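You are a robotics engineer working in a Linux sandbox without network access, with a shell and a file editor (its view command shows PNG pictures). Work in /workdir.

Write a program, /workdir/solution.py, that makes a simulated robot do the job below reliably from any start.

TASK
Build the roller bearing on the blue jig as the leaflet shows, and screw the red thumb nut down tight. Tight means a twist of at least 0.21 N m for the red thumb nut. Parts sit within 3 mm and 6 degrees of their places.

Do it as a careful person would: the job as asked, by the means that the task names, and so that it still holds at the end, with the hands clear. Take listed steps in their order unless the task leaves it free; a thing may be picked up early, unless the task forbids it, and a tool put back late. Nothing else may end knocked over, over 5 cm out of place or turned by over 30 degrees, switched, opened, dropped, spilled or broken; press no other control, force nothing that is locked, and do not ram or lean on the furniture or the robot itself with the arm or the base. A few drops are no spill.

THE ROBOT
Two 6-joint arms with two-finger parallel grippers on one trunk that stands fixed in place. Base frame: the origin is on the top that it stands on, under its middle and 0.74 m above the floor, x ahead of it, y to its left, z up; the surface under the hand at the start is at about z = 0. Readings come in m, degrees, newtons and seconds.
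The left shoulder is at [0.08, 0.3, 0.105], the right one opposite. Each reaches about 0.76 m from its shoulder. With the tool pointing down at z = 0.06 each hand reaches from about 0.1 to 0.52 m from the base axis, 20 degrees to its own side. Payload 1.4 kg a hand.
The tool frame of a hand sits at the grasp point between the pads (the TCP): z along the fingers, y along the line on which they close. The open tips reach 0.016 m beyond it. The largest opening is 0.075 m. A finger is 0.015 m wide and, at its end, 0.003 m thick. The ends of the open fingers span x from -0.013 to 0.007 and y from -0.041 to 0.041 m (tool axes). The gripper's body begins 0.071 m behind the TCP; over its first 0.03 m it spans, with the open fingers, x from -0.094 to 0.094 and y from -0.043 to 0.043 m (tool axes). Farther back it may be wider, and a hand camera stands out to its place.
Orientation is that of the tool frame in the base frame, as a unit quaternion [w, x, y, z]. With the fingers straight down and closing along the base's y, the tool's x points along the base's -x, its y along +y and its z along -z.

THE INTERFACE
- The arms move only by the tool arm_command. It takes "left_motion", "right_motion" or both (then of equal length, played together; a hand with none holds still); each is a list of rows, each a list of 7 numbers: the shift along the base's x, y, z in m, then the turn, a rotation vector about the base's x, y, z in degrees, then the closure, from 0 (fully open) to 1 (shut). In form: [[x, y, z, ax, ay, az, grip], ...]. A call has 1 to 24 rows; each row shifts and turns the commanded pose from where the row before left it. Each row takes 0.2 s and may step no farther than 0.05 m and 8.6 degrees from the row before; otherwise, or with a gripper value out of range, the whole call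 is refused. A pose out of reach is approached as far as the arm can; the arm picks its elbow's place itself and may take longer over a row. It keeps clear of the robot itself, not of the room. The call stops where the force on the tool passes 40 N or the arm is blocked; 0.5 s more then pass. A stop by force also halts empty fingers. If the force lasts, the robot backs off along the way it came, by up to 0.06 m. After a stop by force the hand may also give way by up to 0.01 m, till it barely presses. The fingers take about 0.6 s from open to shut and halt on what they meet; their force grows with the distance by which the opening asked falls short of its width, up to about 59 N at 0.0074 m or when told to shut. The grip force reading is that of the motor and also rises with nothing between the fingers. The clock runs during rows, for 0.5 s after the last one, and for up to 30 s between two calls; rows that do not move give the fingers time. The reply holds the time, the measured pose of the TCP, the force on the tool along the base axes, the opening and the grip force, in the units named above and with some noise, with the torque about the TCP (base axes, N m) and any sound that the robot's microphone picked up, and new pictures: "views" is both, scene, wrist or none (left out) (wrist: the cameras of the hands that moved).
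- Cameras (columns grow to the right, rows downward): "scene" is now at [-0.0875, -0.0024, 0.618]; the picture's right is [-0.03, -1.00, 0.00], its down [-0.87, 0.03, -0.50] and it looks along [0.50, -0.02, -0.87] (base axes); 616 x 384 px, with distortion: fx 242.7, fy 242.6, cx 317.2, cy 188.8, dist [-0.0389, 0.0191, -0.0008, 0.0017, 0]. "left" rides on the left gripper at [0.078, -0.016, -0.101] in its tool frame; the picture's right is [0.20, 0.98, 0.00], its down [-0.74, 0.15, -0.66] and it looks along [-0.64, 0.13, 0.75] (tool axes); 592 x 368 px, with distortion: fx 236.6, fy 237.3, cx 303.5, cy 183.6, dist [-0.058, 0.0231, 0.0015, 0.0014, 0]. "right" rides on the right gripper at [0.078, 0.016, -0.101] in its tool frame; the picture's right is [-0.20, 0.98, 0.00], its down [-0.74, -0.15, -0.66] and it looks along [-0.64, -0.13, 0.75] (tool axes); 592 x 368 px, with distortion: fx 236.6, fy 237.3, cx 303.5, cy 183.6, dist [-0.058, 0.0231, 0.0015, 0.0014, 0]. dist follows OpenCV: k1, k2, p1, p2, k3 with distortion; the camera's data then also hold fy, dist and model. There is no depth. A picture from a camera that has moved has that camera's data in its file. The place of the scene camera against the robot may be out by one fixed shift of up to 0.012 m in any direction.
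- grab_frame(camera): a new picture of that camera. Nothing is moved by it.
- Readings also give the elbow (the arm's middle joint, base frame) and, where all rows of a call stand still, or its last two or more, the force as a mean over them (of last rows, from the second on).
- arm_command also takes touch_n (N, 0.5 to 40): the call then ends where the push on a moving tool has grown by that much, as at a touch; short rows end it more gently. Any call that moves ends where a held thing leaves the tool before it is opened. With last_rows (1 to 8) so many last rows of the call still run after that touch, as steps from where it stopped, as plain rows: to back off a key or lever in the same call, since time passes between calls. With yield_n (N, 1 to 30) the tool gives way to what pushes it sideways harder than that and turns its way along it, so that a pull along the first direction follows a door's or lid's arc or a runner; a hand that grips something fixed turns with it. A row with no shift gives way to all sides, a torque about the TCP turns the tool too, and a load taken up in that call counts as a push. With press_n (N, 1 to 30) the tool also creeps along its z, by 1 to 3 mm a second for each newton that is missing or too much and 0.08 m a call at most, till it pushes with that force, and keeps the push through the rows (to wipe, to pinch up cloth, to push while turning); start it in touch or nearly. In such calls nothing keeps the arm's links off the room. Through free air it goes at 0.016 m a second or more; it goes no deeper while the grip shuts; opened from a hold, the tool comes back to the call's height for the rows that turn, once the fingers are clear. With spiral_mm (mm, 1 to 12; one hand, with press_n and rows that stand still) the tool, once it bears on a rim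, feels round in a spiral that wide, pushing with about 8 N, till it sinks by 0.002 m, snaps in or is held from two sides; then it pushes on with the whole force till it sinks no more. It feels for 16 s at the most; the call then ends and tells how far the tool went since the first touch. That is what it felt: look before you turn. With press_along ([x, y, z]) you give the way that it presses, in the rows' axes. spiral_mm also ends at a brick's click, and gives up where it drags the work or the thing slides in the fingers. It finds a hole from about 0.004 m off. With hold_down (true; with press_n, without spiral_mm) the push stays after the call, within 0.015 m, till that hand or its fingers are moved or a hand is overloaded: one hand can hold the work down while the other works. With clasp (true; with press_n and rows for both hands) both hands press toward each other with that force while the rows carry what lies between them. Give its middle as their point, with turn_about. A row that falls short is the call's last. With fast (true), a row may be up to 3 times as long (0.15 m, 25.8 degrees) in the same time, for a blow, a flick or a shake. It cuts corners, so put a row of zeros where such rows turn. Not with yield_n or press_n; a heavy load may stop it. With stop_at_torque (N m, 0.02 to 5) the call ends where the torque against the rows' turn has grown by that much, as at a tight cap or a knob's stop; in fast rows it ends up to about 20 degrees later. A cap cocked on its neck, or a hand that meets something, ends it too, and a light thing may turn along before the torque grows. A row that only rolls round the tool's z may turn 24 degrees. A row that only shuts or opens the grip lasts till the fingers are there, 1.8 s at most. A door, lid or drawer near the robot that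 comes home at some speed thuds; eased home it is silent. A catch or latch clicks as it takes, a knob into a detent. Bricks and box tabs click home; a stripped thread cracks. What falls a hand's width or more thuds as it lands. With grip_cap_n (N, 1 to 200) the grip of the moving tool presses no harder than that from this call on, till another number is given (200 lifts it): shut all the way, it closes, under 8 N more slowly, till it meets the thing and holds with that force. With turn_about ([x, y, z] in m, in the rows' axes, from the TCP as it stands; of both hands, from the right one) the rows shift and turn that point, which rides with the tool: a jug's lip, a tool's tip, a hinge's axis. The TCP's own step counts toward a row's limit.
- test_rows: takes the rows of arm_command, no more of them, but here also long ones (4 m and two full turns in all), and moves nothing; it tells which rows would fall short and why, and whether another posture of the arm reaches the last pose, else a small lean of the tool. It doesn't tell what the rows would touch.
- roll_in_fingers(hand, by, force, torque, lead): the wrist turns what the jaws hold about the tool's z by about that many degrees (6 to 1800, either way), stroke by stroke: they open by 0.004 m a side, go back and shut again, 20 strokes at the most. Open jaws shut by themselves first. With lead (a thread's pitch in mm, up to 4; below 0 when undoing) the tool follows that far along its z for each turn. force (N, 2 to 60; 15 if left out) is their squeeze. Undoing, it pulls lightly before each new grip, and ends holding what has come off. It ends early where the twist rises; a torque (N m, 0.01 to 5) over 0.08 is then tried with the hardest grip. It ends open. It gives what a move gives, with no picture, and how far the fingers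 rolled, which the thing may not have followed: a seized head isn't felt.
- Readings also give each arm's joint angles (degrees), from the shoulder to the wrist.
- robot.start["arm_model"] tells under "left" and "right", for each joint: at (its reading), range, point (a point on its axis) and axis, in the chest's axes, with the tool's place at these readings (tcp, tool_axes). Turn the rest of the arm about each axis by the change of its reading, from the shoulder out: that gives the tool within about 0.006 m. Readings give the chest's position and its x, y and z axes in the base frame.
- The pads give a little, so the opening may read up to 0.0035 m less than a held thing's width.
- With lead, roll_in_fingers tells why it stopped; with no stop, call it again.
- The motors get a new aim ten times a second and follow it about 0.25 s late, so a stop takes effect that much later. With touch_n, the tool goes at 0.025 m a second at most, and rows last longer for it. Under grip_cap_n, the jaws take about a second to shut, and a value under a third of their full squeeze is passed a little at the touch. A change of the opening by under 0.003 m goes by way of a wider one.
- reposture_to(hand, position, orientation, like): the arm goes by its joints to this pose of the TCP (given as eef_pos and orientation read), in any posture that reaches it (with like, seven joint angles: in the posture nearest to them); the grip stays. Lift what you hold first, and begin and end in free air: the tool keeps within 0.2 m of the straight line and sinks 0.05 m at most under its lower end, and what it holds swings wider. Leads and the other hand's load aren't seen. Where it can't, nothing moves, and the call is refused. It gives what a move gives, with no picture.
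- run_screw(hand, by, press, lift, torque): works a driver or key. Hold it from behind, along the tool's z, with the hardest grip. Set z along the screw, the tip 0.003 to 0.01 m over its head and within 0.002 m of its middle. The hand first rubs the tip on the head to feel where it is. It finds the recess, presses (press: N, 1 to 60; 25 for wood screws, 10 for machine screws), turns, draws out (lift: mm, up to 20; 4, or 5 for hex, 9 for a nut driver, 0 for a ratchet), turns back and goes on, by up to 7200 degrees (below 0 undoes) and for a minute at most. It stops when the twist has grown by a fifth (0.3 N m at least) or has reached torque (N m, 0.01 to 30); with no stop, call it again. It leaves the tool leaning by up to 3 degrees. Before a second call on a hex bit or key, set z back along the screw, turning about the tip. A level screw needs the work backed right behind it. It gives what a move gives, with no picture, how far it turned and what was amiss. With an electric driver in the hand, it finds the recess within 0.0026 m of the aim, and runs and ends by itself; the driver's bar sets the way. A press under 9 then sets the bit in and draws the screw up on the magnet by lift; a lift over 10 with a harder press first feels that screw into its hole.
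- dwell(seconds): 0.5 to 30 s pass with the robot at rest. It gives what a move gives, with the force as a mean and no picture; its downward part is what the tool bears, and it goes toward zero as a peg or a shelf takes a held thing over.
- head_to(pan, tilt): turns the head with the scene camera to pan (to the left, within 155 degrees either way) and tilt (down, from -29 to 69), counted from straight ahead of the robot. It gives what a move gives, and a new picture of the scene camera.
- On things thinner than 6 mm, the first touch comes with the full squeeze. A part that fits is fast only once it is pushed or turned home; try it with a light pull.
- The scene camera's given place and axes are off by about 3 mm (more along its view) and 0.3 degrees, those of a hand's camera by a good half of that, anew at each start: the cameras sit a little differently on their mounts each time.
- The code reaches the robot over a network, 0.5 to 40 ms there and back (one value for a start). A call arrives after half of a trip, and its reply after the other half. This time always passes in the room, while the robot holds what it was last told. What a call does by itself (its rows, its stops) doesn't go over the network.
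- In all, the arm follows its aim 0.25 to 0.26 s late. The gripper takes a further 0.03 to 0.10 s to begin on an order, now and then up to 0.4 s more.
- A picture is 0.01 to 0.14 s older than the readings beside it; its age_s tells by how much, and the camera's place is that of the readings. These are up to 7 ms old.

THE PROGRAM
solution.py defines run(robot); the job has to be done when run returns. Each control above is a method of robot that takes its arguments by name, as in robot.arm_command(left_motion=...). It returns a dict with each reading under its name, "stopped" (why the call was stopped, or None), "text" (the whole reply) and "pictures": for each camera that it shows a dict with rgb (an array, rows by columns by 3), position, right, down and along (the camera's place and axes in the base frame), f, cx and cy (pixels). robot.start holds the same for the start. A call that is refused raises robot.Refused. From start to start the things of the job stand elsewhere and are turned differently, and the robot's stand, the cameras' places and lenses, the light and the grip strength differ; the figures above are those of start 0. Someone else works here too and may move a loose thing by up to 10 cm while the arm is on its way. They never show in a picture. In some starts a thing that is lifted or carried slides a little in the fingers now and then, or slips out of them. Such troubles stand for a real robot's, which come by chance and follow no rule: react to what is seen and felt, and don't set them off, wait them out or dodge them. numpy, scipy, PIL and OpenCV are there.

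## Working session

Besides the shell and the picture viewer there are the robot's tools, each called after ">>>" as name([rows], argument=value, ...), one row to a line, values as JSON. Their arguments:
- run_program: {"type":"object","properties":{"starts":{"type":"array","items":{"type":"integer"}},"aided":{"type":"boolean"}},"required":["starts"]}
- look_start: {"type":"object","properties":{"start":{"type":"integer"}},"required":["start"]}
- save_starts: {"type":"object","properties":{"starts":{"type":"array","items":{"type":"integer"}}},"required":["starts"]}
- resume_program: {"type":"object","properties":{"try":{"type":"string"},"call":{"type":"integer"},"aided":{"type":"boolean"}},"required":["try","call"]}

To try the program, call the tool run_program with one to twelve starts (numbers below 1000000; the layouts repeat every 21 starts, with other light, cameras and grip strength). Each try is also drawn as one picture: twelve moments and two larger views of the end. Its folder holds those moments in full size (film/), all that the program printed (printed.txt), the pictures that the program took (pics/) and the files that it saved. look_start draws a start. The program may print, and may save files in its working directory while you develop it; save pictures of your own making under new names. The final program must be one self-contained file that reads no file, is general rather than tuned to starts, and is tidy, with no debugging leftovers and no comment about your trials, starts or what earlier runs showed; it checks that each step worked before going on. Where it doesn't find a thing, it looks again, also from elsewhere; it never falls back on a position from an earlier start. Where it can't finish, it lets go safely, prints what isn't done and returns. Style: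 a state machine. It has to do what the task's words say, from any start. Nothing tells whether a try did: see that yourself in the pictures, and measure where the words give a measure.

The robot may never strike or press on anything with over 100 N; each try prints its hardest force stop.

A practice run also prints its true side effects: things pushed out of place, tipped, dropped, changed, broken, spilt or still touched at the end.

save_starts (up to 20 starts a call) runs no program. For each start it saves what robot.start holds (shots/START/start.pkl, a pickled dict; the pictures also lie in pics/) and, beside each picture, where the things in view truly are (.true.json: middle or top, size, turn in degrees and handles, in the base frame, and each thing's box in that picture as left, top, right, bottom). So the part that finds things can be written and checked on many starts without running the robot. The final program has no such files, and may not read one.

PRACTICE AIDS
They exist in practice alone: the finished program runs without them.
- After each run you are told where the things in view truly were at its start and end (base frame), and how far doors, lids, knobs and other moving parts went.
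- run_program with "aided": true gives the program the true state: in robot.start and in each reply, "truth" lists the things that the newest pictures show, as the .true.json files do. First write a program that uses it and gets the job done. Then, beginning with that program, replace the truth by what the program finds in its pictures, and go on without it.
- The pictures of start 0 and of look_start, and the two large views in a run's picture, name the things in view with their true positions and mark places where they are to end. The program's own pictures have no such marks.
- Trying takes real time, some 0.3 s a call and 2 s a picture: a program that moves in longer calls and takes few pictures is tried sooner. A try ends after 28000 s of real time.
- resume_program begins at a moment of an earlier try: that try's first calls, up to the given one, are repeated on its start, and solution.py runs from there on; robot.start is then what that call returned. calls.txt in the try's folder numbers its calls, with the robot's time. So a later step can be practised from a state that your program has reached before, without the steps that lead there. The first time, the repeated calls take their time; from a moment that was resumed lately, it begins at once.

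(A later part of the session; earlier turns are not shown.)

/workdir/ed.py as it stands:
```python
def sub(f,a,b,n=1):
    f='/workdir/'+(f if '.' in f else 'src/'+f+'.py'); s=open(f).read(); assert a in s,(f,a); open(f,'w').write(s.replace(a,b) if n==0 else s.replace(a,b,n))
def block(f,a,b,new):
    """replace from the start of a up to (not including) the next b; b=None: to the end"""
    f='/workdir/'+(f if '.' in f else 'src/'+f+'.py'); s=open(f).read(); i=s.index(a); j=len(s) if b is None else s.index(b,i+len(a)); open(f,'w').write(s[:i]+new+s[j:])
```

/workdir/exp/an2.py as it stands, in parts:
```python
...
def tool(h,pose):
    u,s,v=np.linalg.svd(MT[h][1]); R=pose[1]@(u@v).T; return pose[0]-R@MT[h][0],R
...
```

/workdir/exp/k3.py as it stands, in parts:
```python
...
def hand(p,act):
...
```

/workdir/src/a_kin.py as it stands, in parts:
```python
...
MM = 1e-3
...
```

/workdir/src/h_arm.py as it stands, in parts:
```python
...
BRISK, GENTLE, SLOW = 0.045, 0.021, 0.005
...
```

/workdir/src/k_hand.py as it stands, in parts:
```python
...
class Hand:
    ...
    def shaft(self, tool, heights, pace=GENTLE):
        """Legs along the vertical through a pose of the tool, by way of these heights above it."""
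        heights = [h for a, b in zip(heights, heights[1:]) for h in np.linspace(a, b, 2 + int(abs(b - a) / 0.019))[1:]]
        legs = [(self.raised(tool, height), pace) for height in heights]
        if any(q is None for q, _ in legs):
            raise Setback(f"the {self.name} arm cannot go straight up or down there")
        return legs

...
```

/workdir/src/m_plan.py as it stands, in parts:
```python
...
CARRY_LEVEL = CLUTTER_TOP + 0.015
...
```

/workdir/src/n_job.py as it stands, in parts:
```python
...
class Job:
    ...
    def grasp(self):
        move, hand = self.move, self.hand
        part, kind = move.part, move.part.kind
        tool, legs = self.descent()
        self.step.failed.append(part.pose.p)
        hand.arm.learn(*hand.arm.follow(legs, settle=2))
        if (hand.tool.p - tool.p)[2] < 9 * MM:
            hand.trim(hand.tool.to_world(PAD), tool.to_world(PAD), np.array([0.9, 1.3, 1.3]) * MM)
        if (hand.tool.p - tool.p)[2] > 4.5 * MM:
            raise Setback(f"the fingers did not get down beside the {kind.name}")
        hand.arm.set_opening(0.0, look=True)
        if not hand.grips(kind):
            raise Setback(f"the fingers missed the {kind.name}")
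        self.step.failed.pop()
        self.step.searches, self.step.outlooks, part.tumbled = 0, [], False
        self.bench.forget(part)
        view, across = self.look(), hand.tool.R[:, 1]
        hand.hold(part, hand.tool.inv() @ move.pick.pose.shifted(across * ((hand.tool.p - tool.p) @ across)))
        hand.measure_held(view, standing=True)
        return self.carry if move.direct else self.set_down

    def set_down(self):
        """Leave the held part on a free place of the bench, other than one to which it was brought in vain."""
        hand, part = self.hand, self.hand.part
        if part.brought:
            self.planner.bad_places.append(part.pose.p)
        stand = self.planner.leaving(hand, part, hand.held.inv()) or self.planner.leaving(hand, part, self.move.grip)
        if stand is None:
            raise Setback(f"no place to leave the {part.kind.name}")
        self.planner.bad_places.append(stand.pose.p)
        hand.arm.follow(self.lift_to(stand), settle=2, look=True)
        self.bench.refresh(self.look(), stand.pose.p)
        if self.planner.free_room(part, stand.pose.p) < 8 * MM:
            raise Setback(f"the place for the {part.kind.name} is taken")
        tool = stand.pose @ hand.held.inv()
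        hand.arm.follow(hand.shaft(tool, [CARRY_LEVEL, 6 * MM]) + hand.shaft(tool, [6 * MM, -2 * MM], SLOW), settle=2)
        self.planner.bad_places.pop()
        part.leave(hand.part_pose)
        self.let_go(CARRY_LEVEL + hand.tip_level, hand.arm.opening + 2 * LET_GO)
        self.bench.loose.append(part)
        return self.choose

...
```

```bash
cd /workdir && cat src/h_arm.py src/k_hand.py; cat exp/hook.py
```

```text
# --------------------------------------------------------------------------
# Moving an arm
# --------------------------------------------------------------------------

FULL_OPENING = 0.075
PLAY = np.array([0.17, 0.05, 0.05, 0.06, 0.12, 0.18]) * DEG
DRAG = np.array([0.33, 0.1, 0.85, 0.75, 0.75, 0.65]) * DEG
DRAG_PER_TORQUE = np.array([0, 0.12, 0, 0, 0, 0]) * DEG
STIFFNESS = np.array([80, 80, 80, 10, 10, 10])
BRISK, GENTLE, SLOW = 0.045, 0.021, 0.005
BACK_OFF = np.repeat([0.025, 15 * DEG], 3)


class Setback(Exception):
    """Something did not go as planned; the job takes stock and goes on."""


class Arm:
    """One arm in terms of its motors' angles.

    Friction holds each joint short of its aim, so the aim is set ahead by a
    lead that is learnt on the way.  side tells on which side of its play each
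    joint rests; goals are postures of the links, which lag by that play.
    """

    def __init__(self, robot, name):
        self.robot, self.name = robot, name
        self.reply = robot.start
        self.q = joints_of_reply(name, self.reply)
        self.aim, self.trail, self.cornered = None, [], False
        self.side, self.load, self.grip = np.zeros(6), NO_LOAD, 0.0
        self.learnt = np.zeros((2, 6))

    @property
    def opening(self):
        return self.reply[self.name + "_gripper_width"]

    @property
    def links(self):
        return self.q - PLAY * self.side

    @property
    def state(self):
        return self.q, self.side, self.load

    def note(self, reply, passed=()):
        """Take in a reply, after a move through the postures passed."""
        self.reply = reply
        for q in list(passed) + [joints_of_reply(self.name, reply)]:
            self.side = np.clip(self.side + (q - self.q) / PLAY, -1, 1)
            self.q = q

    def aim_for(self, q, way):
        """The aim that brings joints that go that way (1 or -1; 0 to rest) to q."""
        own = weight_torques(self.name, q)
        drag = DRAG + DRAG_PER_TORQUE * np.abs(own) + (self.learnt[0] - self.learnt[1]) / 2
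        sag = (weight_torques(self.name, q, self.load) - own) / STIFFNESS
        return np.clip(q + way * drag + self.learnt.mean(0) - sag, JOINT_LOW, JOINT_HIGH)

    def learn(self, goal, way):
        miss = np.clip(goal - self.q, -0.8 * DEG, 0.8 * DEG)
        self.learnt = np.clip(self.learnt + 0.3 * miss * np.array([way > 0, way < 0]), -1.2 * DEG, 1.2 * DEG)

    def forget_aim(self):
        """Have the aim set anew before the next move; a stop of either arm may change it."""
        self.aim = None

    def fix_aim(self):
        """Make the aim known; where the arm ran out of reach, go back along the trail."""
        self.aim = self.aim_for(self.q, 0)
        here = tool = forward(self.name, self.aim)
        while self.cornered and self.trail and (np.abs(here.twist_to(tool)) < BACK_OFF).all():
            self.aim = self.trail.pop()
            tool = forward(self.name, self.aim)
        self.cornered = False
        x, y, z, w = Rotation.from_matrix(tool.R).as_quat()
        self.note(self.robot.reposture_to(hand=self.name, position=tool.p.tolist(), orientation=[w, x, y, z],
                                          like=reading_of_joints(self.name, self.aim)))

    def rows(self, aims, grips=None):
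        poses = [forward(self.name, q) for q in [self.aim] + aims]
        return [[*(a.twist_to(b) / np.repeat([1, DEG], 3)).tolist(), float(grip)]
                for a, b, grip in zip(poses, poses[1:], grips or [self.grip] * len(aims))]

    def reaches(self, aims):
        """Whether the robot would go through these aims; it is asked only near its own body or a joint's end."""
        points = hand_points(self.name, self.opening)
        if arm_gap(STAND, self.name, Pose(), aims, points, slice(None)) > 0.025 and min(map(joint_room, aims)) > 0:
            return True
        return "fall short" not in self.robot.test_rows(**{self.name + "_motion": self.rows(aims[:24])})["text"]

    def send(self, aims, grips=None, passed=(), look=False, **options):
        """Play a row for each aim; raises Setback if the call ends early."""
        path, rows = [self.aim] + aims, self.rows(aims, grips)
        self.aim, self.grip = aims[-1], rows[-1][6]
        for first in range(0, len(rows), 24):
            if look and first + 24 >= len(rows):
                options["views"] = "wrist"
            reply = self.robot.arm_command(**{self.name + "_motion": rows[first:first + 24]}, **options)
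            stop = reply["stopped"] or next((key for key in reply if "out of reach" in key), None)
            if stop:
                self.note(reply)
                self.trail += aims[:np.argmin(np.abs(np.array(path) - self.q).max(1))]
                self.aim, self.cornered = None, "out of reach" in stop
                raise Setback(f"the {self.name} arm stopped: {stop}")
        self.trail = self.trail[-100:] + aims
        self.note(reply, passed)

    def rows_to(self, a, b, pace=BRISK):
        """Aims from a (left out) to b, each within the limits of a row."""
        count = 1
        while True:
            aims = [a + (b - a) * k / count for k in range(count + 1)]
            poses = [forward(self.name, q) for q in aims]
            steps = np.linalg.norm(np.reshape([p.twist_to(n) for p, n in zip(poses, poses[1:])], (-1, 2, 3)), axis=2)
            excess = (steps / [pace, 8.4 * DEG]).max()
            if excess <= 1:
                return aims[1:]
            count = max(count + 1, int(count * excess))

    def course(self, legs, settle=1, wait=False):
        """The aims for straight joint moves through legs, a list of (posture, pace); the postures passed; the joints' last way.

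        After settle rows of rest the aim is drawn back, which stops all creep.
        """
        if self.aim is None:
            self.fix_aim()
        aims, passed, way, run = [self.aim] * (1 + wait), [self.q], np.zeros(6), np.zeros(6)
        for links, pace in legs:
            q = passed[-1]
            step = links - q + PLAY * np.where(way, way, self.side)
            way = np.where(np.abs(step) > 0.1 * DEG, np.sign(step), way)
            goal = np.where(np.abs(step) > 0.1 * DEG, links + PLAY * way, q)
            run = np.where(run * (goal - q) > 0, run, 0) + goal - q
            start = self.aim_for(q, way)
            if pace < BRISK and np.abs(start - aims[-1]).max() > 1 * DEG:
                aims += self.rows_to(aims[-1], start)
            aims += self.rows_to(aims[-1], self.aim_for(goal, way), pace)
            passed.append(goal)
        if settle:
            aims += aims[-1:] * settle + [self.aim_for(goal, 0.2 * way)]
        return aims[1:], passed[1:], way * (np.abs(run) > 0.7 * DEG)

    def follow(self, legs, opening=None, settle=1, look=False, open_first=False):
        aims, passed, way = self.course(legs, settle, open_first)
        self.send(aims, None if opening is None else [1 - opening / FULL_OPENING] * len(aims), passed[:-1], look)
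        return passed[-1], way

    def trim(self, links, tolerance):
        """Inch the joints toward links till each is within its tolerance; they move in jerks."""
        push, last, rest = np.zeros(6), np.zeros(6), self.q
        for _ in range(8):
            way = np.sign(links - self.links) * (np.abs(links - self.links) > tolerance)
            if not way.any():
                break
            push = np.where(way == last, push + 0.1 * DEG, -0.05 * DEG)
            goal, last = np.where(way, links + PLAY * way, np.where(np.isinf(tolerance), rest, self.q)), way
            aim = self.aim_for(goal, way) + way * push
            if not self.reaches([aim]):
                break
            self.send([aim, aim, self.aim_for(goal, 0)])

    def set_opening(self, opening, look=False):
        self.send([self.aim], [1 - opening / FULL_OPENING], look=look)


# --------------------------------------------------------------------------
# A hand with its camera and what it holds
# --------------------------------------------------------------------------

PAD = np.array([0.0, 0.0, 11 * MM])
MOUNT_DOUBT = np.array([1.7 * MM] * 3 + [0.17 * DEG] * 3)
WRIST_RESERVE = 1.2 * DEG
SWUNG = [1, 3, 4]


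def grip_pose(pinch, pitch):
    """The pose of the tool whose fingertips are at pinch."""
    R = tool_axes(0.0, pitch)
    lowest = ((finger_blocks(0.0)[0] - PAD) @ R.T)[:, 2].min()
    return Pose(pinch - UP * lowest - R @ PAD, R)


def part_points(kind):
    return np.vstack([circle_edge(r, z, STEEL, 12).points for r, z in
                      ((kind.radius, 0), (kind.radius / 2, 0), (kind.radius, kind.height))])


class Hand:
    """An arm, its camera and the part in its fingers.

    bias moves the calibrated pose of the tool to where the last picture put it;
    held is the pose of the part in the tool's frame.
    """

    def __init__(self, robot, name):
        self.name, self.arm = name, Arm(robot, name)
        self.told_mount = forward(name, self.arm.q).inv() @ View(robot.start["pictures"][name]).told
        self.eye = Eye(name, self.arm.q, self.told_mount)
        self.bias, self.mounts, self.bench_colour = Pose(), [], BENCH_GREEN
        self.part = self.held = None

    @property
    def tool(self):
        return self.bias @ self.eye.tool(*self.arm.state)

    @property
    def part_pose(self):
        return self.tool @ self.held

    @property
    def tip_level(self):
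        return self.tool.to_world(np.vstack(finger_blocks(self.arm.opening)))[:, 2].min()

    @property
    def foot_level(self):
        return self.part_pose.to_world(part_points(self.part.kind))[:, 2].min()

    def grips(self, kind):
        """Whether the fingers stand as they do on a part of this kind."""
        return kind.widths[1] < self.arm.opening < kind.widths[2]

    def hold(self, part, held):
        self.part, self.held = part, held
        self.arm.load = (part.kind.mass, held.to_world(UP * part.kind.height / 2)) if part else NO_LOAD

    def points(self, opening=None):
        points = hand_points(self.name, self.arm.opening if opening is None else opening)
        return np.vstack([points, self.held.to_world(part_points(self.part.kind))]) if self.part else points

    def view(self):
        """The picture that came with the last move."""
        view = View(self.arm.reply["pictures"][self.name], self.eye.camera(self.arm.state))
        colour = view.bench_colour()
        self.bench_colour = self.bench_colour if colour is None else colour
        hide_hand(view, self.eye.tool(*self.arm.state), self.arm.opening)
        return view.balance(self.bench_colour)

    def check_mount(self):
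        """Measure the camera's seat on the hand by the open fingers in its picture."""
        view, fingers = self.view(), finger_shape(self.arm.opening)
        view.pose, view.hidden = self.told_mount, view.hidden * 0
        fit = fit_outline(view, lambda eye: fingers, Pose(), MOUNT_DOUBT, pivot=view.pose.p, reaches=(6, 4, 2.5, 1.5, 1.5))
        if fit.support > 0.85:
            self.mounts.append(self.told_mount.twist_to(fit.pose.inv() @ self.told_mount))
            self.eye.first_mount = self.told_mount.nudged(np.median(self.mounts, axis=0))

    def measure_held(self, view, standing=False):
        """Measure the part in the fingers, which may still stand on the bench, and tell whether it was made out.

        A ring may sit higher or lower between the pads than thought; a roller is too small to tell that from a shift.
        """
        tool, kind, fits = self.tool, self.part.kind, []
        small = kind in ROLLERS
        for slide in (None,) if small else (None, 0, -3, 3, 6, 9):
            wide = slide is not None
            shift = [2 if wide else 1.2 if standing else 0.5] * 2 + [0.3 if small else 2 if wide else 1]
            tilt = [0.2, 0.2] if standing else [2 if kind is OUTER else 0.2, 0.3 if small else 3 if wide else 1]
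            doubt = np.r_[shift, tilt, 2 if standing and kind.turn else 0.2] * np.repeat([MM, DEG], 3)
            fit = fit_outline(view, kind.held, self.part_pose.shifted(-UP * (slide or 0) * MM), np.kron(np.eye(2), tool.R) * doubt,
                              5 * MM * wide, pivot=tool.to_world(PAD))
            fits.append((fit.support - 0.08 * wide, fit.pose))
            if fit.support > 0.9:
                break
        support, pose = max(fits, key=lambda fit: fit[0])
        if support > (0.7 if small and not standing else 0.5):
            self.held = tool.inv() @ pose
        return support > (0.47 if small else 0.62)

    def posture(self, tool, exact=True):
        """The posture that puts the tool at a pose; None if the arm cannot take it."""
        if exact:
            q = self.eye.posture(self.bias.inv() @ tool, 0, self.arm.load)
        else:
            q = inverse(self.name, self.eye.foot.inv() @ tool)
            q = None if q is None else q - self.eye.zeros
        return q if joint_room(q) > (0 if exact else WRIST_RESERVE) else None

    def raised(self, tool, height, exact=True):
        """The posture with the tool so much higher, leaning outward if the wrist needs that."""
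        pad = Pose(tool.to_world(PAD))
        across = unit(np.cross(pad.p - arm_base(self.name), UP))
        for lean in np.arange(0, 0.01 + abs(height) * 0.3 / MM, 1.5) * DEG:
            for sign in (1, -1):
                q = self.posture(pad.nudged(np.r_[UP * height, across * lean * sign]) @ pad.inv() @ tool, exact)
                if joint_room(q) > min(WRIST_RESERVE, height * 0.1 * DEG / MM):
                    return q
        return None

    def shaft(self, tool, heights, pace=GENTLE):
        """Legs along the vertical through a pose of the tool, by way of these heights above it."""
        heights = [h for a, b in zip(heights, heights[1:]) for h in np.linspace(a, b, 2 + int(abs(b - a) / 0.019))[1:]]
        legs = [(self.raised(tool, height), pace) for height in heights]
        if any(q is None for q, _ in legs):
            raise Setback(f"the {self.name} arm cannot go straight up or down there")
        return legs

    def lift(self, height):
        """Legs that lift the tool: straight up if the arm can, else by the shoulder alone."""
        try:
            return self.shaft(self.tool, [0.0, max(height, 1 * MM)])
        except Setback:
            links = self.arm.links
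            return [(links + np.eye(6)[1] * height / joint_twists(self.name, links, self.tool.p)[2, 1], GENTLE)]

    def swung(self, point, goal):
        """Turns of shoulder and wrist that bring a point that rides on the tool to goal."""
        links, turn = self.arm.links, np.zeros(6)
        start = self.eye.tool(links, 0, self.arm.load)
        local = self.tool.to_local(point)
        for _ in range(3):
            now = self.eye.tool(links + turn, 0, self.arm.load).to_world(local)
            slope = joint_twists(self.name, links + turn, now)[:3, SWUNG]
            turn[SWUNG] += np.linalg.solve(slope, goal - point - (now - start.to_world(local)))
        return turn

    def trim(self, point, goal, tolerances):
        """Bring a point to goal by shoulder, wrist pitch and wrist yaw, each within its tolerance in m.

        Returns how far the wrist had to move it.
        """
        turn, limits = self.swung(point, goal), np.full(6, np.inf)
        levers = np.linalg.norm(joint_twists(self.name, self.arm.q, point)[:3, SWUNG], axis=0)
        limits[SWUNG] = tolerances / levers
        if joint_room(self.arm.links + turn) < -1 * DEG or np.abs(turn[3:]).max() > 4 * DEG:
            raise Setback(f"the {self.name} hand is too far off its place")
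        self.arm.trim(self.arm.links + turn, limits)
        return np.linalg.norm((turn[SWUNG] * levers)[1:])


# ======================= development hook (not part of the final program) =======================
import io, os, pickle, sys, time, traceback
np.set_printoptions(precision=2, suppress=True, linewidth=200)
_G = globals()
_LOG = open('trace.txt', 'w')
_S = {'calls': 0, 'robot': None, 'job': None, 'views': 0, 'reply': None, 'fits': [], 'state': ''}
def log(*a):
    r = _S['reply']; print(f"[{_S['calls']:3d} {r['time_s'] if r else 0:6.1f}]", *a, file=_LOG, flush=True)
class _Pk(pickle.Pickler):
    def persistent_id(self, o):
        if o is _S['robot']: return 'robot'
        if _S['job'] and o is _S['job'].step.views: return ('small', [])
        if isinstance(o, (type, type(log), Kind)):
            for k, v in _G.items():
                if v is o and getattr(o, '__module__', __name__) == __name__: return k
        if isinstance(o, dict) and 'pictures' in o and o is not _S['reply']: return ('small', {k: v for k, v in o.items() if k not in ('pictures', 'truth', 'text')})
class _Up(pickle.Unpickler):
    def persistent_load(self, k): return _S['robot'] if k == 'robot' else k[1] if isinstance(k, tuple) else _G[k]
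class _Robot:
    def __init__(self, r): self._r = r; self.start = r.start; self.Refused = r.Refused
    def __getattr__(self, name):
        f = getattr(self._r, name)
        def call(*a, **k):
            t = time.time(); r = f(*a, **k); _S['calls'] += 1
            if 'time_s' in r: _S['reply'] = r
            h = k.get('hand') or ('left' if 'left_motion' in k else 'right' if 'right_motion' in k else None)
            if h and h + '_eef_pos' in r:
                log('   ', name, h, len(k.get(h + '_motion', [])), 'p', np.array(r[h + '_eef_pos']) * 1e3, 'w %.1f' % (r[h + '_gripper_width'] * 1e3), 'F', r[h + '_ft_force'], 'T', r[h + '_ft_torque'][2],
                    *(['STOP', r['stopped']] if r.get('stopped') else []), *[(x, r[x]) for x in r if 'sound' in x or 'heard' in x], '%.1fs' % (time.time() - t))
            else: log('   ', name, k)
            return r
        return call
def _wrap(cls, name, after=None, before=None):
    f = getattr(cls, name) if cls else _G[name]
    def g(*a, **k):
        b = before(*a, **k) if before else None
        r = f(*a, **k)
        if after: after(r, b, *a, **k)
        return r
    g.__name__ = name
    setattr(cls, name, g) if cls else _G.__setitem__(name, g)
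def _fit(r, b, view, shape, pose, *a, **k):
    who = sys._getframe(2).f_code.co_name
    if who == 'check_mount' and _S['calls'] or who == 'fit_tumbled' and len(a[-1]): return
    if who in ('fit_part', 'find_slab', 'find_leaflet') and not (who == 'fit_part' and sys._getframe(3).f_code.co_name == 'refresh' and _S['job'].move and flat_distance(pose.p, _S['job'].move.part.pose.p) < 0.005): return
    d = pose.twist_to(r.pose); nm = getattr(shape, '__name__', 'filled_cage')
    if r.count or who != 'sight': log('      fit', who, nm, 'sup %.2f n %d' % (r.support, r.count), 'd', d[:3] * 1e3, d[3:] / DEG)
    view.__dict__.setdefault('fits', []).append((who, nm, pose, r.pose, view.pose, r.support))
def _flush():
    for n, view, extra in _S['fits']:
        with open(f'view{n:03d}.pkl', 'wb') as f:
            d = {k: v for k, v in view.__dict__.items() if k not in ('raw', 'rgb', 'hidden')}
            d['raw8'] = cv2.imencode('.png', (view.raw * 255).round().astype(np.uint8))[1]; d['hid8'] = cv2.imencode('.png', view.hidden)[1]
            d['gain'] = view.rgb.sum((0, 1)) / view.raw.sum((0, 1)); d.update(extra); _Pk(f).dump(d)
    _S['fits'] = []
def _look(view, b, job, *a, **k):
    h = job.hand; n = _S['calls']; _flush()
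    _S['fits'].append((n, view, dict(hand=h.name, state=h.arm.state, tool=h.tool, held=h.held, kind=h.part and h.part.kind, jig=job.bench.jig, opening=h.arm.opening, phase=_S['state'],
                                     built=[(p.kind, p.pose) for p in job.bench.built], truth=_S['reply'].get('truth'))))
    m = h.eye.tool(*h.arm.state).twist_to(h.tool); log('      look bias', m[:3] * 1e3, m[3:] / DEG)
def _swung(r, b, hand, point, goal):
    log('      swung', r[[1, 3, 4]] / DEG, 'part-goal', (point - goal) * 1e3, *(['tilt', hand.part_pose.R[:2, 2] / DEG] if hand.part else []), 'q', hand.arm.q / DEG)
def _follow(r, b, arm, legs, *a, **k):
    with open('follow.pkl', 'ab') as f: pickle.dump((_S['state'], arm.name, r, arm.q, arm.load, arm.learnt, k.get('settle', a[1] if len(a) > 1 else 1), legs[-1][1], arm.aim_for(*r) - r[0]), f)
    log('      miss', (arm.links - legs[-1][0]) / DEG, 'mm', (forward(arm.name, arm.links).p - forward(arm.name, legs[-1][0]).p) * 1e3)
def _trim(r, b, arm, links, tol): log('      trim miss', ((arm.links - links) / DEG)[[1, 3, 4]])
def _move(m, b, *a):
    log('   move', m and (m.hand.name, m.part.kind.name, m.part.pose.p * 1e3, 'pitch %.0f' % (np.arcsin(m.grip.R[0, 2]) / DEG), 'cost %.2f' % m.cost, 'q', m.pick.above / DEG, 'direct', m.direct), 'cpu %.1f' % (time.process_time() - b))
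def _hold(r, b, hand, view, standing=False):
    held = hand.held; log('      held', r, held.p * 1e3, held.R[:, 2] / DEG, 'vs plan', (held @ _S['job'].move.grip).p * 1e3)
_NAME = {'inner ring': 'ribbed inner ring', 'cage': 'brass cage', 'outer ring': 'wide outer ring', 'angle ring': 'thin angle ring', 'clamp disc': 'clamp disc', 'thumb nut': 'red thumb nut'}
def _true(kind):
    t = _S['reply'].get('truth') or []
    return [((np.array(x['centre']) * 1e3).round(), x['tilt']) for x in (t['things'] if isinstance(t, dict) else t) if x['name'] == _NAME.get(kind.righted.name)]
def _known(r, b, bench, *a):
    k = bench.next_kind
    if k is not ROLLER: log('   KNOWN', [(p.kind.name, p.tumbled, (p.pose.to_world(UP * k.height / 2) * 1e3).round(), round(p.pose.tilt / DEG), round(p.merit, 2)) for p in bench.loose if p.kind.righted is k], 'true', _true(k))
_wrap(Bench, 'hunt', _known); _wrap(Bench, 'check_way_up', _known)
_wrap(None, 'fit_outline', _fit); _wrap(Job, 'look', _look); _wrap(Hand, 'swung', _swung); _wrap(Arm, 'follow', _follow); _wrap(Arm, 'trim', _trim)
_wrap(Planner, 'next_move', _move, lambda *a: time.process_time()); _wrap(Hand, 'measure_held', _hold)
def _state(name):
    f = getattr(Job, name)
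    def g(self):
        _flush(); _S['state'] = name; b = self.bench
        log('==', name, len(b.built) if b else '', *([[(p.kind.name[:3], *(p.pose.p[:2] * 1e3).round().astype(int).tolist()) for p in b.loose]] if b and _S.get('last') == 'survey' else []))
        if name == 'choose' and b.built: log('   built', [(p.kind.name[:3], p.pose.p[:2] * 1e3, round(p.pose.yaw / DEG, 1)) for p in b.built[:2]], 'jig', b.jig.p * 1e3, round(b.jig.yaw / DEG, 1))
        _S['last'] = name
        if name in SAVE:
            with open(f"job{_S['calls']:03d}.pkl", 'wb') as fh: _Pk(fh).dump((self, name, _S['calls']))
        if STOP and STOP(self, name) or not RESUME and _S['reply']['time_s'] > 2100: log('hook stop'); return None
        return f(self)
    g.__name__ = name; setattr(Job, name, g)
_src = open(__file__).read() if '__file__' in _G else ''
for _n in STATES: _state(_n)
_print = print
def print(*a, **k):
    if 'file' not in k: log('PRINT', *a)
    _print(*a, **k)
def run(robot):
    _S['robot'] = robot = _Robot(robot); _S['reply'] = robot.start
    try:
        if RESUME:
            job, name, _S['calls'] = _Up(open(RESUME, 'rb')).load()
            if 'PATCH' in _G: PATCH(job)
            name = RESUME_STATE or name
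        else: job, name = Job(robot), 'begin'
        _S['job'] = job; job.run(getattr(job, name))
    except Exception:
        log(traceback.format_exc()); _print(traceback.format_exc()[-900:])
    _flush(); log('end'); _print('calls', _S['calls'], 'built', len(_S['job'].bench.built))
```

```bash
cd /workdir && cat > exp/e78.py <<'EOF'
from ed import *
sub('n_job', "hand.shaft(tool, [CARRY_LEVEL, 6 * MM]) + hand.shaft(tool, [6 * MM, -2 * MM], SLOW)", "hand.shaft(tool, [CARRY_LEVEL, 14 * MM]) + hand.shaft(tool, [14 * MM, -2 * MM], SLOW)")
sub('n_job', "if (hand.tool.p - tool.p)[2] < 9 * MM:", "if (hand.tool.p - tool.p)[2] < 12 * MM:")
EOF
python3 -c "exec(open('exp/e78.py').read())" && cat src/d_shapes.py src/e_survey.py src/f_body.py
```

```text
# --------------------------------------------------------------------------
# What the things look like.  Each frame has its origin in the middle of the
# thing's foot; a tube is (bore, radius, foot, top).
# --------------------------------------------------------------------------

STEEL = np.array([1.0, -0.9, 0.5])
DARK = np.array([-0.3, -0.4, -0.3])
BLACK = np.array([0.5, -1.4, 0.5])
BLUE = np.array([-0.1, -0.9, 1.0])
BRASS = np.array([0.8, 0.1, -0.9])
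ORANGE = np.array([0.9, -0.3, -0.6])
RED = np.array([0.6, -0.6, 0.0])
BRIGHT = np.array([0.5, -0.2, 0.6])
ANY = np.zeros(3)
PAPER = np.array([0.8, -0.5, 0.3])

PLATE_HALF, PLATE_TOP = 70 * MM, 12 * MM
POST = (0.0, 21.9 * MM, PLATE_TOP, 56.5 * MM)
STUD = (0.0, 4 * MM, POST[3], 81 * MM)
TRAY_HALF, TRAY_PITCH, TRAY_HOLE = np.array([64.4, 85.6]) * MM, 42 * MM, 7.7 * MM
LEAFLET_HALF, LEAFLET_SLANT, LEAFLET_LEAN, LEAFLET_DEPTH = 0.217, 0.31, 30 * DEG, 0.19
POCKETS = 12
POCKET_STEP = 2 * np.pi / POCKETS
PITCH_RADIUS, POCKET_RADIUS = 36.75 * MM, 8.4 * MM
CAGE_BASE = (33.2 * MM, 41.5 * MM, 0.0, 5 * MM)
CAGE_TOP = 26 * MM
NUT_PROFILE = np.array([4.1, 11, 4.5, 14.9, 16]) * MM


def unhidden(edges, eye, tubes):
    for tube in tubes:
        edges = edges[~behind(edges.points, eye, tube, -0.5 * MM)]
    return edges


def near_half(radius, z, cue, count, eye, far=False, bore=False, span=0.85):
    """The arc of a circle that is turned toward the eye, or the rest of it."""
    half = np.arccos(min(radius / max(np.hypot(eye[0], eye[1]), 1e-6), 1.0))
    half = (np.pi - half if far else half) * span
    return circle_edge(radius, z, cue, count, bore, np.arctan2(eye[1], eye[0]) + far * np.pi - half, 2 * half)


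def flanks(radius, foot, top, cue, count, eye):
    """The two lines along which a cylinder's side turns away from the eye."""
    half = np.arccos(min(radius / max(np.hypot(eye[0], eye[1]), 1e-6), 1.0))
    a, b = (heading(np.arctan2(eye[1], eye[0]) + s * half) for s in (-1, 1))
    return (line_edge(a * radius + UP * foot, a * radius + UP * top, a, cue, count)
            + line_edge(b * radius + UP * foot, b * radius + UP * top, b, cue, count))


def slab_shape(half, cue, eye):
    edges = []
    for k in range(4):
        out, side = heading(k * np.pi / 2), heading((k + 1) * np.pi / 2) * (half[1 - k % 2] - 5 * MM)
        near = eye @ out > half[k % 2]
        middle = out * (half[k % 2] - 0.4 * MM) + UP * 0.9 * MM if near else out * half[k % 2] + UP * (PLATE_TOP - 0.5 * MM)
        edges.append(line_edge(middle - side, middle + side, out, cue, 30))
    return joined(edges)


def plate_shape(eye):
    return unhidden(slab_shape([PLATE_HALF] * 2, BLUE, eye), eye, [(0.0, POST[1] + 3 * MM, 0.0, POST[3] + 3 * MM)])


def jig_shape(eye):
    post = (near_half(POST[1] - 0.4 * MM, POST[3] - 1.6 * MM, DARK, 24, eye, far=True)
            + flanks(POST[1], POST[2] + 8 * MM, POST[3] - 3 * MM, DARK, 8, eye))
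    return plate_shape(eye) + post[~behind(post.points, eye, STUD, 1.5 * MM)]


def tray_shape(eye):
    hole = circle_edge(TRAY_HOLE, PLATE_TOP, np.array([0.7, 0.3, 0.0]), 12, bore=True)
    holes = [hole.moved(Pose(np.array([i, j, 0]) * TRAY_PITCH)) for i in (-1, 0, 1) for j in (-1.5, -0.5, 0.5, 1.5)]
    return joined(holes + [slab_shape(TRAY_HALF, ORANGE, eye)])


def leaflet_shape(eye):
    """The leaflet's foot, the lower halves of its sides, and the dark square that shows the bearing from above."""
    left, right, rise = np.array([0, LEAFLET_HALF, 0]), np.array([0, -LEAFLET_HALF, 0]), UP * LEAFLET_SLANT / 2
    sheet = [line_edge(left, right, -UP, PAPER, 40)] + [line_edge(end, end + rise, unit(end), PAPER, 12) for end in (left, right)]
    side = line_edge((0, -0.035, 0.035), (0, 0.035, 0.035), UP, DARK, 6)
    square = [side.moved(Pose((0, -0.1, 0.047), rot_x(k * np.pi / 2))) for k in range(4)]
    return joined(sheet + square).moved(Pose(R=rot_y(LEAFLET_LEAN)))


def finger_shape(opening):
    edges = []
    for s in (1, -1):
        def at(x, y, z):
            return np.array([x * MM, s * (opening / 2 + y * MM), z * MM])
        edges += [line_edge(at(-8.8, 0, 12), at(-24.5, 0, -8), (0, -s, 0), DARK, 14),
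                  line_edge(at(6.33, 3.36, 10), at(6.33, 6.55, -8), (0, s, 0), DARK, 14),
                  line_edge(at(5.58, 0.8, 16), at(5.58, 1.8, 16), UP, DARK, 3)]
    return joined(edges)


FINGER_SECTIONS = np.array([(16.5, -3, 6, 2.5), (11, -10, 6.5, 3.3), (-12, -28, 7, 7), (-52, -52, 9, 24), (-71, -62, 9, 24)]) * MM


def finger_blocks(opening):
    """The corners of the convex pieces of both fingers, in the tool's frame."""
    return [np.array([(x, s * (opening / 2 + y), z) for z, x0, x1, thick in FINGER_SECTIONS[k:k + 2]
                      for x in (x0, x1) for y in (0, thick)])
            for s in (1, -1) for k in range(len(FINGER_SECTIONS) - 1)]


def block(x, y, z):
    return np.array([(a, b, c) for a in x for b in y for c in z], float)


HAND_BODY = block((-0.094, 0.012), (-0.066, 0.066), (-0.13, -0.066))


def in_cage(points):
    r = np.hypot(points[..., 0], points[..., 1])
    turn = wrap(np.arctan2(points[..., 1], points[..., 0]), POCKET_STEP)
    in_pocket = r * r + PITCH_RADIUS ** 2 - 2 * r * PITCH_RADIUS * np.cos(turn) < POCKET_RADIUS ** 2
    return (r > CAGE_BASE[0]) & (r < CAGE_BASE[1]) & ((points[..., 2] <= CAGE_BASE[3]) | ~in_pocket)


def prong_corner(radius, sign):
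    """A corner of the prong that stands on the x axis."""
    pocket = np.arccos((radius ** 2 + PITCH_RADIUS ** 2 - POCKET_RADIUS ** 2) / (2 * radius * PITCH_RADIUS))
    return radius * heading(sign * (POCKET_STEP / 2 - pocket))


def cage_shape(eye):
    """The cage's outline against what lies behind it; a pocket lies on its x axis."""
    bore, radius, _, floor = CAGE_BASE
    top = UP * CAGE_TOP
    edges = [near_half(radius, 0.0, BRASS, 40, eye), near_half(radius, floor, BRASS, 40, eye, far=True),
             near_half(bore, floor, BRASS, 40, eye, bore=True)]
    for k in range(POCKETS):
        frame = Pose(R=rot_z((k + 0.5) * POCKET_STEP))
        corners = frame.to_world(np.array([prong_corner(r, s) for r in (bore, radius) for s in (-1, 1)]))
        aside = unit(np.cross(UP, corners.mean(0) - eye))
        for s in (-1, 1):
            corner = corners[np.argmax(corners @ aside * s)]
            edges.append(line_edge(corner + UP * (floor + 2 * MM), corner + top, aside * s, BRASS, 7))
        edges.append(line_edge(corners[0] + top, corners[1] + top, -frame.R[:, 0], BRASS, 2))
        edges.append(line_edge(corners[2] + top, corners[3] + top, frame.R[:, 0], BRASS, 4))
    edges = joined(edges)
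    beside = edges.points + 1.5 * MM * edges.out
    levels = (np.linspace(0, CAGE_TOP, 19)[:, None] - beside[:, 2]) / (eye[2] - beside[:, 2])
    return edges[~in_cage(beside + levels[..., None] * (eye - beside)).any(0)]


def tumbled_cage_shape(eye):
    edges = cage_shape(eye)
    return edges if eye[2] > 0.05 else edges[edges.points[:, 2] > 6 * MM] + turned_shape(np.delete(CAGE_BASE, 2), eye)


def filled_cage_shape(pockets, eye):
    """The cage on the jig, by its foot, the tops of its prongs and those of the rollers in these pockets."""
    places = [Pose(heading(k * POCKET_STEP) * PITCH_RADIUS, rot_z(k * POCKET_STEP)) for k in range(POCKETS)]
    top = joined([circle_edge(7.8 * MM, CAGE_TOP, BRASS, 4, True, s * np.pi / 2 - 0.45, 0.9) for s in (1, -1)])
    edges = joined([near_half(CAGE_BASE[1], 0.0, BRASS, 40, eye)] + [top.moved(place) for place in places]
                   + [circle_edge(CAGE_BASE[1], CAGE_TOP, BRASS, 3, False, (k + 0.5) * POCKET_STEP - 0.08, 0.16) for k in range(POCKETS)])
    rollers = [places[k].shifted(places[k].R[:, 0] * 0.25 * MM + UP * CAGE_BASE[3]) for k in pockets]
    for roller in rollers:
        edges = edges[~behind(roller.to_local(edges.points), roller.to_local(eye), (0.0, 7.5 * MM, 0.0, 25 * MM), 0.3 * MM)]
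    return joined([edges] + [roller_shape(eye)[::2].moved(roller) for roller in rollers])


def inner_ring_shape(eye):
    flange = unhidden(near_half(32.2 * MM, 4.7 * MM, STEEL, 20, eye, span=0.7), eye, [(0, 29.3 * MM, 0, 31 * MM)])
    return flange + circle_edge(28.5 * MM, 30.7 * MM, STEEL, 48) + circle_edge(22.6 * MM, 30.3 * MM, STEEL, 40, bore=True)


def angle_ring_shape(eye):
    return near_half(32.2 * MM, 4.5 * MM, STEEL, 40, eye, span=1.3) + circle_edge(22.5 * MM, 13.5 * MM, STEEL, 40, bore=True)


def outer_ring_shape(eye):
    return circle_edge(49.5 * MM, 35.5 * MM, STEEL, 72) + circle_edge(44.4 * MM, 35 * MM, STEEL, 72, bore=True)


def ring_silhouette(sizes, eye):
    """A ring in the fingers mirrors what is around it, so its silhouette tells more than its face.

    sizes are in mm: the radius at the top and at the foot, the height, the bore, and half its chamfers at the top and foot.
    """
    top, foot, height, bore, upper, lower = np.array(sizes) * MM
    through = near_half(bore + lower, lower, ANY, 30, eye, far=True, bore=True, span=0.6)
    return (near_half(top, height, ANY, 40, eye, far=True, span=0.9) + near_half(bore + upper, height - upper, ANY, 30, eye, bore=True)
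            + near_half(foot, 0.0, ANY, 30, eye, span=0.9) + unhidden(through, eye, [(bore, top, height / 3, height)]))


def turned_shape(profile, eye):
    """A turned part from any side; its profile holds the bore, then the radius and the top of each step."""
    bore, radii, tops = profile[0], profile[1::2], profile[2::2]
    tubes = [(bore, radius, foot, top) for radius, foot, top in zip(radii, [0.0, *tops], tops)]
    edges = [circle_edge(bore, z, ANY, int(bore / (0.7 * MM)), bore=True) for z in (0.0, tops[-1])]
    for _, radius, foot, top in tubes:
        edges += [circle_edge(radius, z, ANY, int(radius / (0.7 * MM))) for z in (foot, top)]
        edges.append(flanks(radius, foot, top, ANY, int((top - foot) / (4 * MM)), eye))
    return unhidden(joined(edges), eye, tubes)


def roller_shape(eye):
    return circle_edge(7.27 * MM, 24.4 * MM, STEEL, 24)


def held_roller_shape(eye):
    """In the fingers a roller mirrors them and the jig, so only its silhouette is of use."""
    return (near_half(7.55 * MM, 24.25 * MM, ANY, 16, eye, far=True, span=0.8) + flanks(7.55 * MM, 2 * MM, 20 * MM, ANY, 10, eye)
            + near_half(7.55 * MM, 0.75 * MM, ANY, 20, eye, span=0.95))


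def fallen_roller_shape(eye):
    """A roller that lies along the x axis; its end faces and its underside mirror the bench."""
    radius, half = 7.5 * MM, 12 * MM
    lying = Pose(UP * radius, rot_y(np.pi / 2))
    eye = lying.to_local(eye)
    top = np.pi + wrap(np.arctan2(eye[1], eye[0]) - np.pi) / 2
    arc = circle_edge(radius, 0.0, BRIGHT, 8, start=top - 0.9, span=1.8)
    ends = [Outline(arc.points + UP * s * half, arc.along, UP * s, BRIGHT) for s in (-1, 1)]
    return joined(ends + [flanks(radius - MM, -half + MM, half - MM, BRIGHT, 10, eye)]).moved(lying)


def disc_shape(eye):
    return near_half(27 * MM, 9 * MM, BLACK, 40, eye, far=True, span=1) + near_half(27 * MM, 2 * MM, BLACK, 24, eye)


def close_disc_shape(eye):
    """Over the jig anything may lie behind the disc, but only the disc makes the angle ring's rim dark on its inner side."""
    return near_half(27 * MM, 9 * MM, ANY, 26, eye, far=True, span=1) + near_half(27 * MM, 1 * MM, DARK, 32, eye)


def held_disc_shape(eye):
    """The middle of its foot is lost against the black post, but light shows through its hole."""
    foot, near = near_half(26.8 * MM, 0.6 * MM, ANY, 30, eye, span=0.9), np.arctan2(eye[1], eye[0]) - 0.6
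    return joined([near_half(26.8 * MM, 9.4 * MM, ANY, 30, eye, far=True, span=0.8), foot[:8], foot[-8:],
                   circle_edge(4.7 * MM, 9 * MM, DARK, 6, True, near, 1.2), circle_edge(4.7 * MM, 1 * MM, DARK, 6, True, near + np.pi, 1.2)])


def nut_shape(eye):
    return (near_half(14.9 * MM, 15.9 * MM, STEEL, 30, eye, far=True, span=1) + near_half(14.9 * MM, 2.3 * MM, RED, 16, eye)
            + circle_edge(4.2 * MM, 15.9 * MM, -DARK, 14, bore=True))


def close_nut_shape(eye):
    """Over the jig only its colour sets the nut off."""
    return nut_shape(eye).cued(RED)


def tumbled_nut_shape(eye):
    """Red on red shows few edges; from either end, the shade under the rim of its boss tells which end that is."""
    bore, boss, shoulder, radius, top = NUT_PROFILE
    if abs(unit(eye)[2]) < 0.5:
        return turned_shape(NUT_PROFILE, eye)
    if eye[2] > 0:
        return circle_edge(radius, top, ANY, 24) + circle_edge(bore, top, -DARK, 20, bore=True)
    return (near_half(boss, 0.0, -DARK, 24, eye, span=0.6) + circle_edge(bore, 0.0, -DARK, 10, bore=True)
            + circle_edge(radius, shoulder, ANY, 12))


# --------------------------------------------------------------------------
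# Finding things on the bench
# --------------------------------------------------------------------------


def ramp(x, low, high):
    return np.clip((x - low) / (high - low), 0, 1)


class Plan:
    """A view laid flat on the level z, with soft maps of what colour each cell is."""

    def __init__(self, view, z, middle=(0.4, 0.0), half=(0.52, 0.78), cell=2 * MM):
        self.z, self.cell = z, cell
        self.corner = np.array(middle[:2]) - half
        x, y = (self.corner[k] + cell * np.arange(int(2 * half[k] / cell) + 1) for k in (0, 1))
        self.points = np.stack(np.broadcast_arrays(x[:, None], y[None, :], z), -1)
        pixels = view.project(self.points)
        self.seen = view.shows(pixels) & (view.pose.to_local(self.points)[..., 2] > 0.03)
        self.rgb = view.sample(pixels)
        r, g, b = np.moveaxis(np.log(self.rgb + 0.03), -1, 0)
        self.light = self.rgb.mean(2)
        self.green, self.blue, self.warm, self.red = g - (r + b) / 2, b - g, r - b, r - g

    def bench(self):
        return ramp(self.green, 0.03, 0.12) * ramp(self.warm, 0.3, 0.12) * ramp(self.blue, 0.05, -0.05)

    def kernel(self, inside, reach):
        """A mean over the cells for which inside(x, y) holds."""
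        t = np.arange(-int(reach / self.cell) - 1, int(reach / self.cell) + 2) * self.cell
        mask = inside(t[:, None], t[None, :]).astype(np.float32)
        return mask / mask.sum()

    def ring(self, bore, radius):
        return self.kernel(lambda x, y: (np.hypot(x, y) >= bore) & (np.hypot(x, y) <= radius), radius)

    def total(self, layer, kernel):
        return cv2.filter2D((layer * self.seen).astype(np.float32), -1, kernel, borderType=cv2.BORDER_CONSTANT)

    def mean(self, layer, kernel, least=0.5):
        """The mean of layer under the kernel, pulled to zero where too little of it is seen."""
        return self.total(layer, kernel) / np.maximum(self.total(1, kernel), least)

    def peaks(self, score, least, apart, most):
        size = 2 * int(apart / self.cell) + 1
        i, j = np.nonzero((score >= least) & (score == ndimage.maximum_filter(score, size)))
        order = np.argsort(-score[i, j])[:most]
        return [(self.points[a, b] * [1, 1, 0], float(score[a, b])) for a, b in zip(i[order], j[order])]


ON_BENCH = np.array([10 * MM, 10 * MM, 0.1 * MM, 0.001, 0.001, 0.1])


def find_slab(view, shape, layer_of, radius, turn):
    """The best pose of a coloured plate whose outline repeats after turn."""
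    plan = Plan(view, PLATE_TOP, cell=4 * MM)
    layer = layer_of(plan)
    score = plan.mean(layer, plan.ring(0.02, radius)) * (0.3 + plan.mean(plan.bench(), plan.ring(1.5 * radius, 1.8 * radius)))
    best = None
    for place, _ in plan.peaks(score, 0.2, 0.06, 3):
        shifts, tries = grid_shifts(0.024, 2 * MM), []
        for yaw in np.arange(0, turn, 3 * DEG):
            pose = Pose(place, rot_z(yaw))
            scores = match_scores(view, shape(pose.to_local(view.pose.p))[::2].moved(pose), shifts)
            tries.append((scores.max(), yaw, shifts[scores.argmax()]))
        _, yaw, shift = max(tries, key=lambda t: t[0])
        fit = fit_outline(view, shape, Pose(place + shift, rot_z(yaw)), ON_BENCH, reaches=(2, 1.5, 1.5))
        if fit.support > 0.6 and (best is None or fit.count > best.count):
            best = fit
    return best and upright(best.pose)


def upright(pose, z=0.0):
    return Pose([pose.p[0], pose.p[1], z], rot_z(pose.yaw))


def find_jig(view):
    return find_slab(view, jig_shape, lambda p: ramp(p.blue, 0.0, 0.2) * ramp(p.warm, -0.1, -0.3), 0.066, np.pi / 2)


def find_tray(view):
    return find_slab(view, tray_shape, lambda p: ramp(p.warm, 0.3, 0.6) * ramp(p.red, 0.0, 0.15), 0.066, np.pi)


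def find_borders(views):
    """The lines that bound the bench's green top, as rows (a, b, c) with a x + b y + c < 0 inside."""
    plans = [Plan(view, 0.0, cell=0.01) for view in views]
    green = np.any([plan.seen & (plan.bench() > 0.5) & (plan.green > 0.14) for plan in plans], axis=0)
    patches = ndimage.label(ndimage.binary_opening(green, np.ones((3, 3))))[0]
    top = plans[0].points[patches == 1 + np.bincount(patches.ravel(), minlength=2)[1:].argmax()]
    return ConvexHull(np.vstack([top, SPHERE * TRUNK_FOOT])[:, :2]).equations


def find_leaflet(view, jig):
    """The leaflet's pose: its foot is a long border between bench and paper that faces the jig."""
    plan = Plan(view, 0.0, cell=6 * MM)
    bench = plan.bench()
    paper = ramp(plan.green, 0.12, 0.05) * ramp(plan.light, 0.4, 0.55)
    best = (0.0, None)
    for yaw in np.arange(-120, 120, 3) * DEG:
        def band(near, far, inner, outer):
            def inside(x, y):
                ahead, aside = x * np.cos(yaw) + y * np.sin(yaw), np.abs(y * np.cos(yaw) - x * np.sin(yaw))
                return (ahead >= near) & (ahead <= far) & (aside >= inner) & (aside <= outer)
            return plan.kernel(inside, outer + 0.02)
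        score = (plan.mean(paper, band(0.003, 0.03, 0, LEAFLET_HALF)) * plan.mean(bench, band(-0.03, -0.003, 0, LEAFLET_HALF))
                 * (1 - 0.5 * plan.mean(paper, band(0.003, 0.03, LEAFLET_HALF + 0.01, LEAFLET_HALF + 0.05), 0.1)))
        offset = plan.points - jig.p
        score *= (offset @ heading(yaw) > 0.08) & (np.linalg.norm(offset, axis=2) < 0.4)
        if score.max() > best[0]:
            best = (score.max(), Pose(plan.points[np.unravel_index(score.argmax(), score.shape)], rot_z(yaw)))
    if best[0] < 0.3:
        return None
    pose = best[1]
    shifts = block(np.arange(-0.015, 0.016, 3 * MM), np.arange(-0.3, 0.3, 3 * MM), [0.0]) @ pose.R.T
    pose = pose.shifted(shifts[match_scores(view, leaflet_shape(None).moved(pose), shifts, 3).argmax()])
    return upright(fit_outline(view, leaflet_shape, pose, ON_BENCH * [2, 2, 1, 1, 1, 1], search=0.02).pose)


# --------------------------------------------------------------------------
# The robot's own body
# --------------------------------------------------------------------------

TRUNK_FOOT, TRUNK_RADIUS = 0.054, 0.026
TRUNK_AXIS = np.array([(0.005, 0.0, 0.08), (-0.13, 0.0, 0.45)])
MOUNT_HALF, MOUNT_TOP = np.array([0.035, 0.101]), 0.058   # the block that each arm stands on
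CAMERA_BLOCK = block((0.05, 0.1), (-0.035, 0.035), (-0.135, -0.085))
SPHERE = unit(np.array([(a, b, c) for a in (-1, 0, 1) for b in (-1, 0, 1) for c in (-1, 0, 1) if a or b or c], float))


def arm_capsules(hand, q):
    """The links from the bench to the hand as (end, end, radius)."""
    tool, (shoulder, elbow, wrist, swivel) = arm_chain(hand, q)
    along = (elbow - shoulder) / UPPER_ARM
    bulge = rot_z(q[0]) @ rot_y(q[1] + q[2]) @ (UP * FOREARM[2])
    return [(shoulder - along * 0.012, shoulder + along * 0.044, 0.041), (shoulder, elbow, 0.033), (elbow, elbow + bulge, 0.056),
            (elbow + bulge, wrist, 0.04), (wrist, swivel, 0.046), (swivel, swivel + tool.R[:, 2] * 0.06, 0.04)]


def hide_hand(view, tool, opening, margin=2):
    for corners in finger_blocks(opening) + [HAND_BODY]:
        view.hide(tool.to_world(corners), margin)


def hide_arm(view, hand, q, opening):
    for a, b, radius in arm_capsules(hand, q):
        view.hide(np.vstack([end + SPHERE * max(radius, 0.043) for end in (a, b)]), 1)
    tool = forward(hand, q)
    hide_hand(view, tool, opening, 4)
    view.hide(tool.to_world(np.vstack([CAMERA_BLOCK, HAND_BODY[HAND_BODY[:, 2] < -0.1]])))


def hide_stand(view):
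    """The trunk, and the plates on which the arms stand."""
    view.hide(SPHERE * [0.062, 0.062, 0.02] + UP * 0.02)
    view.hide(np.vstack([SPHERE * 0.03 + end for end in TRUNK_AXIS]))
    for hand in SIDE:
        foot = arm_base(hand) * [1, 1, 0]
        view.hide(block((-0.04, 0.04), (-0.103, 0.103), (0, 0.005)) + foot, 1)
        view.hide(np.vstack([SPHERE * [0.05, 0.05, 0.02] + foot + UP * level for level in (0.02, 0.1)]), 1)
```

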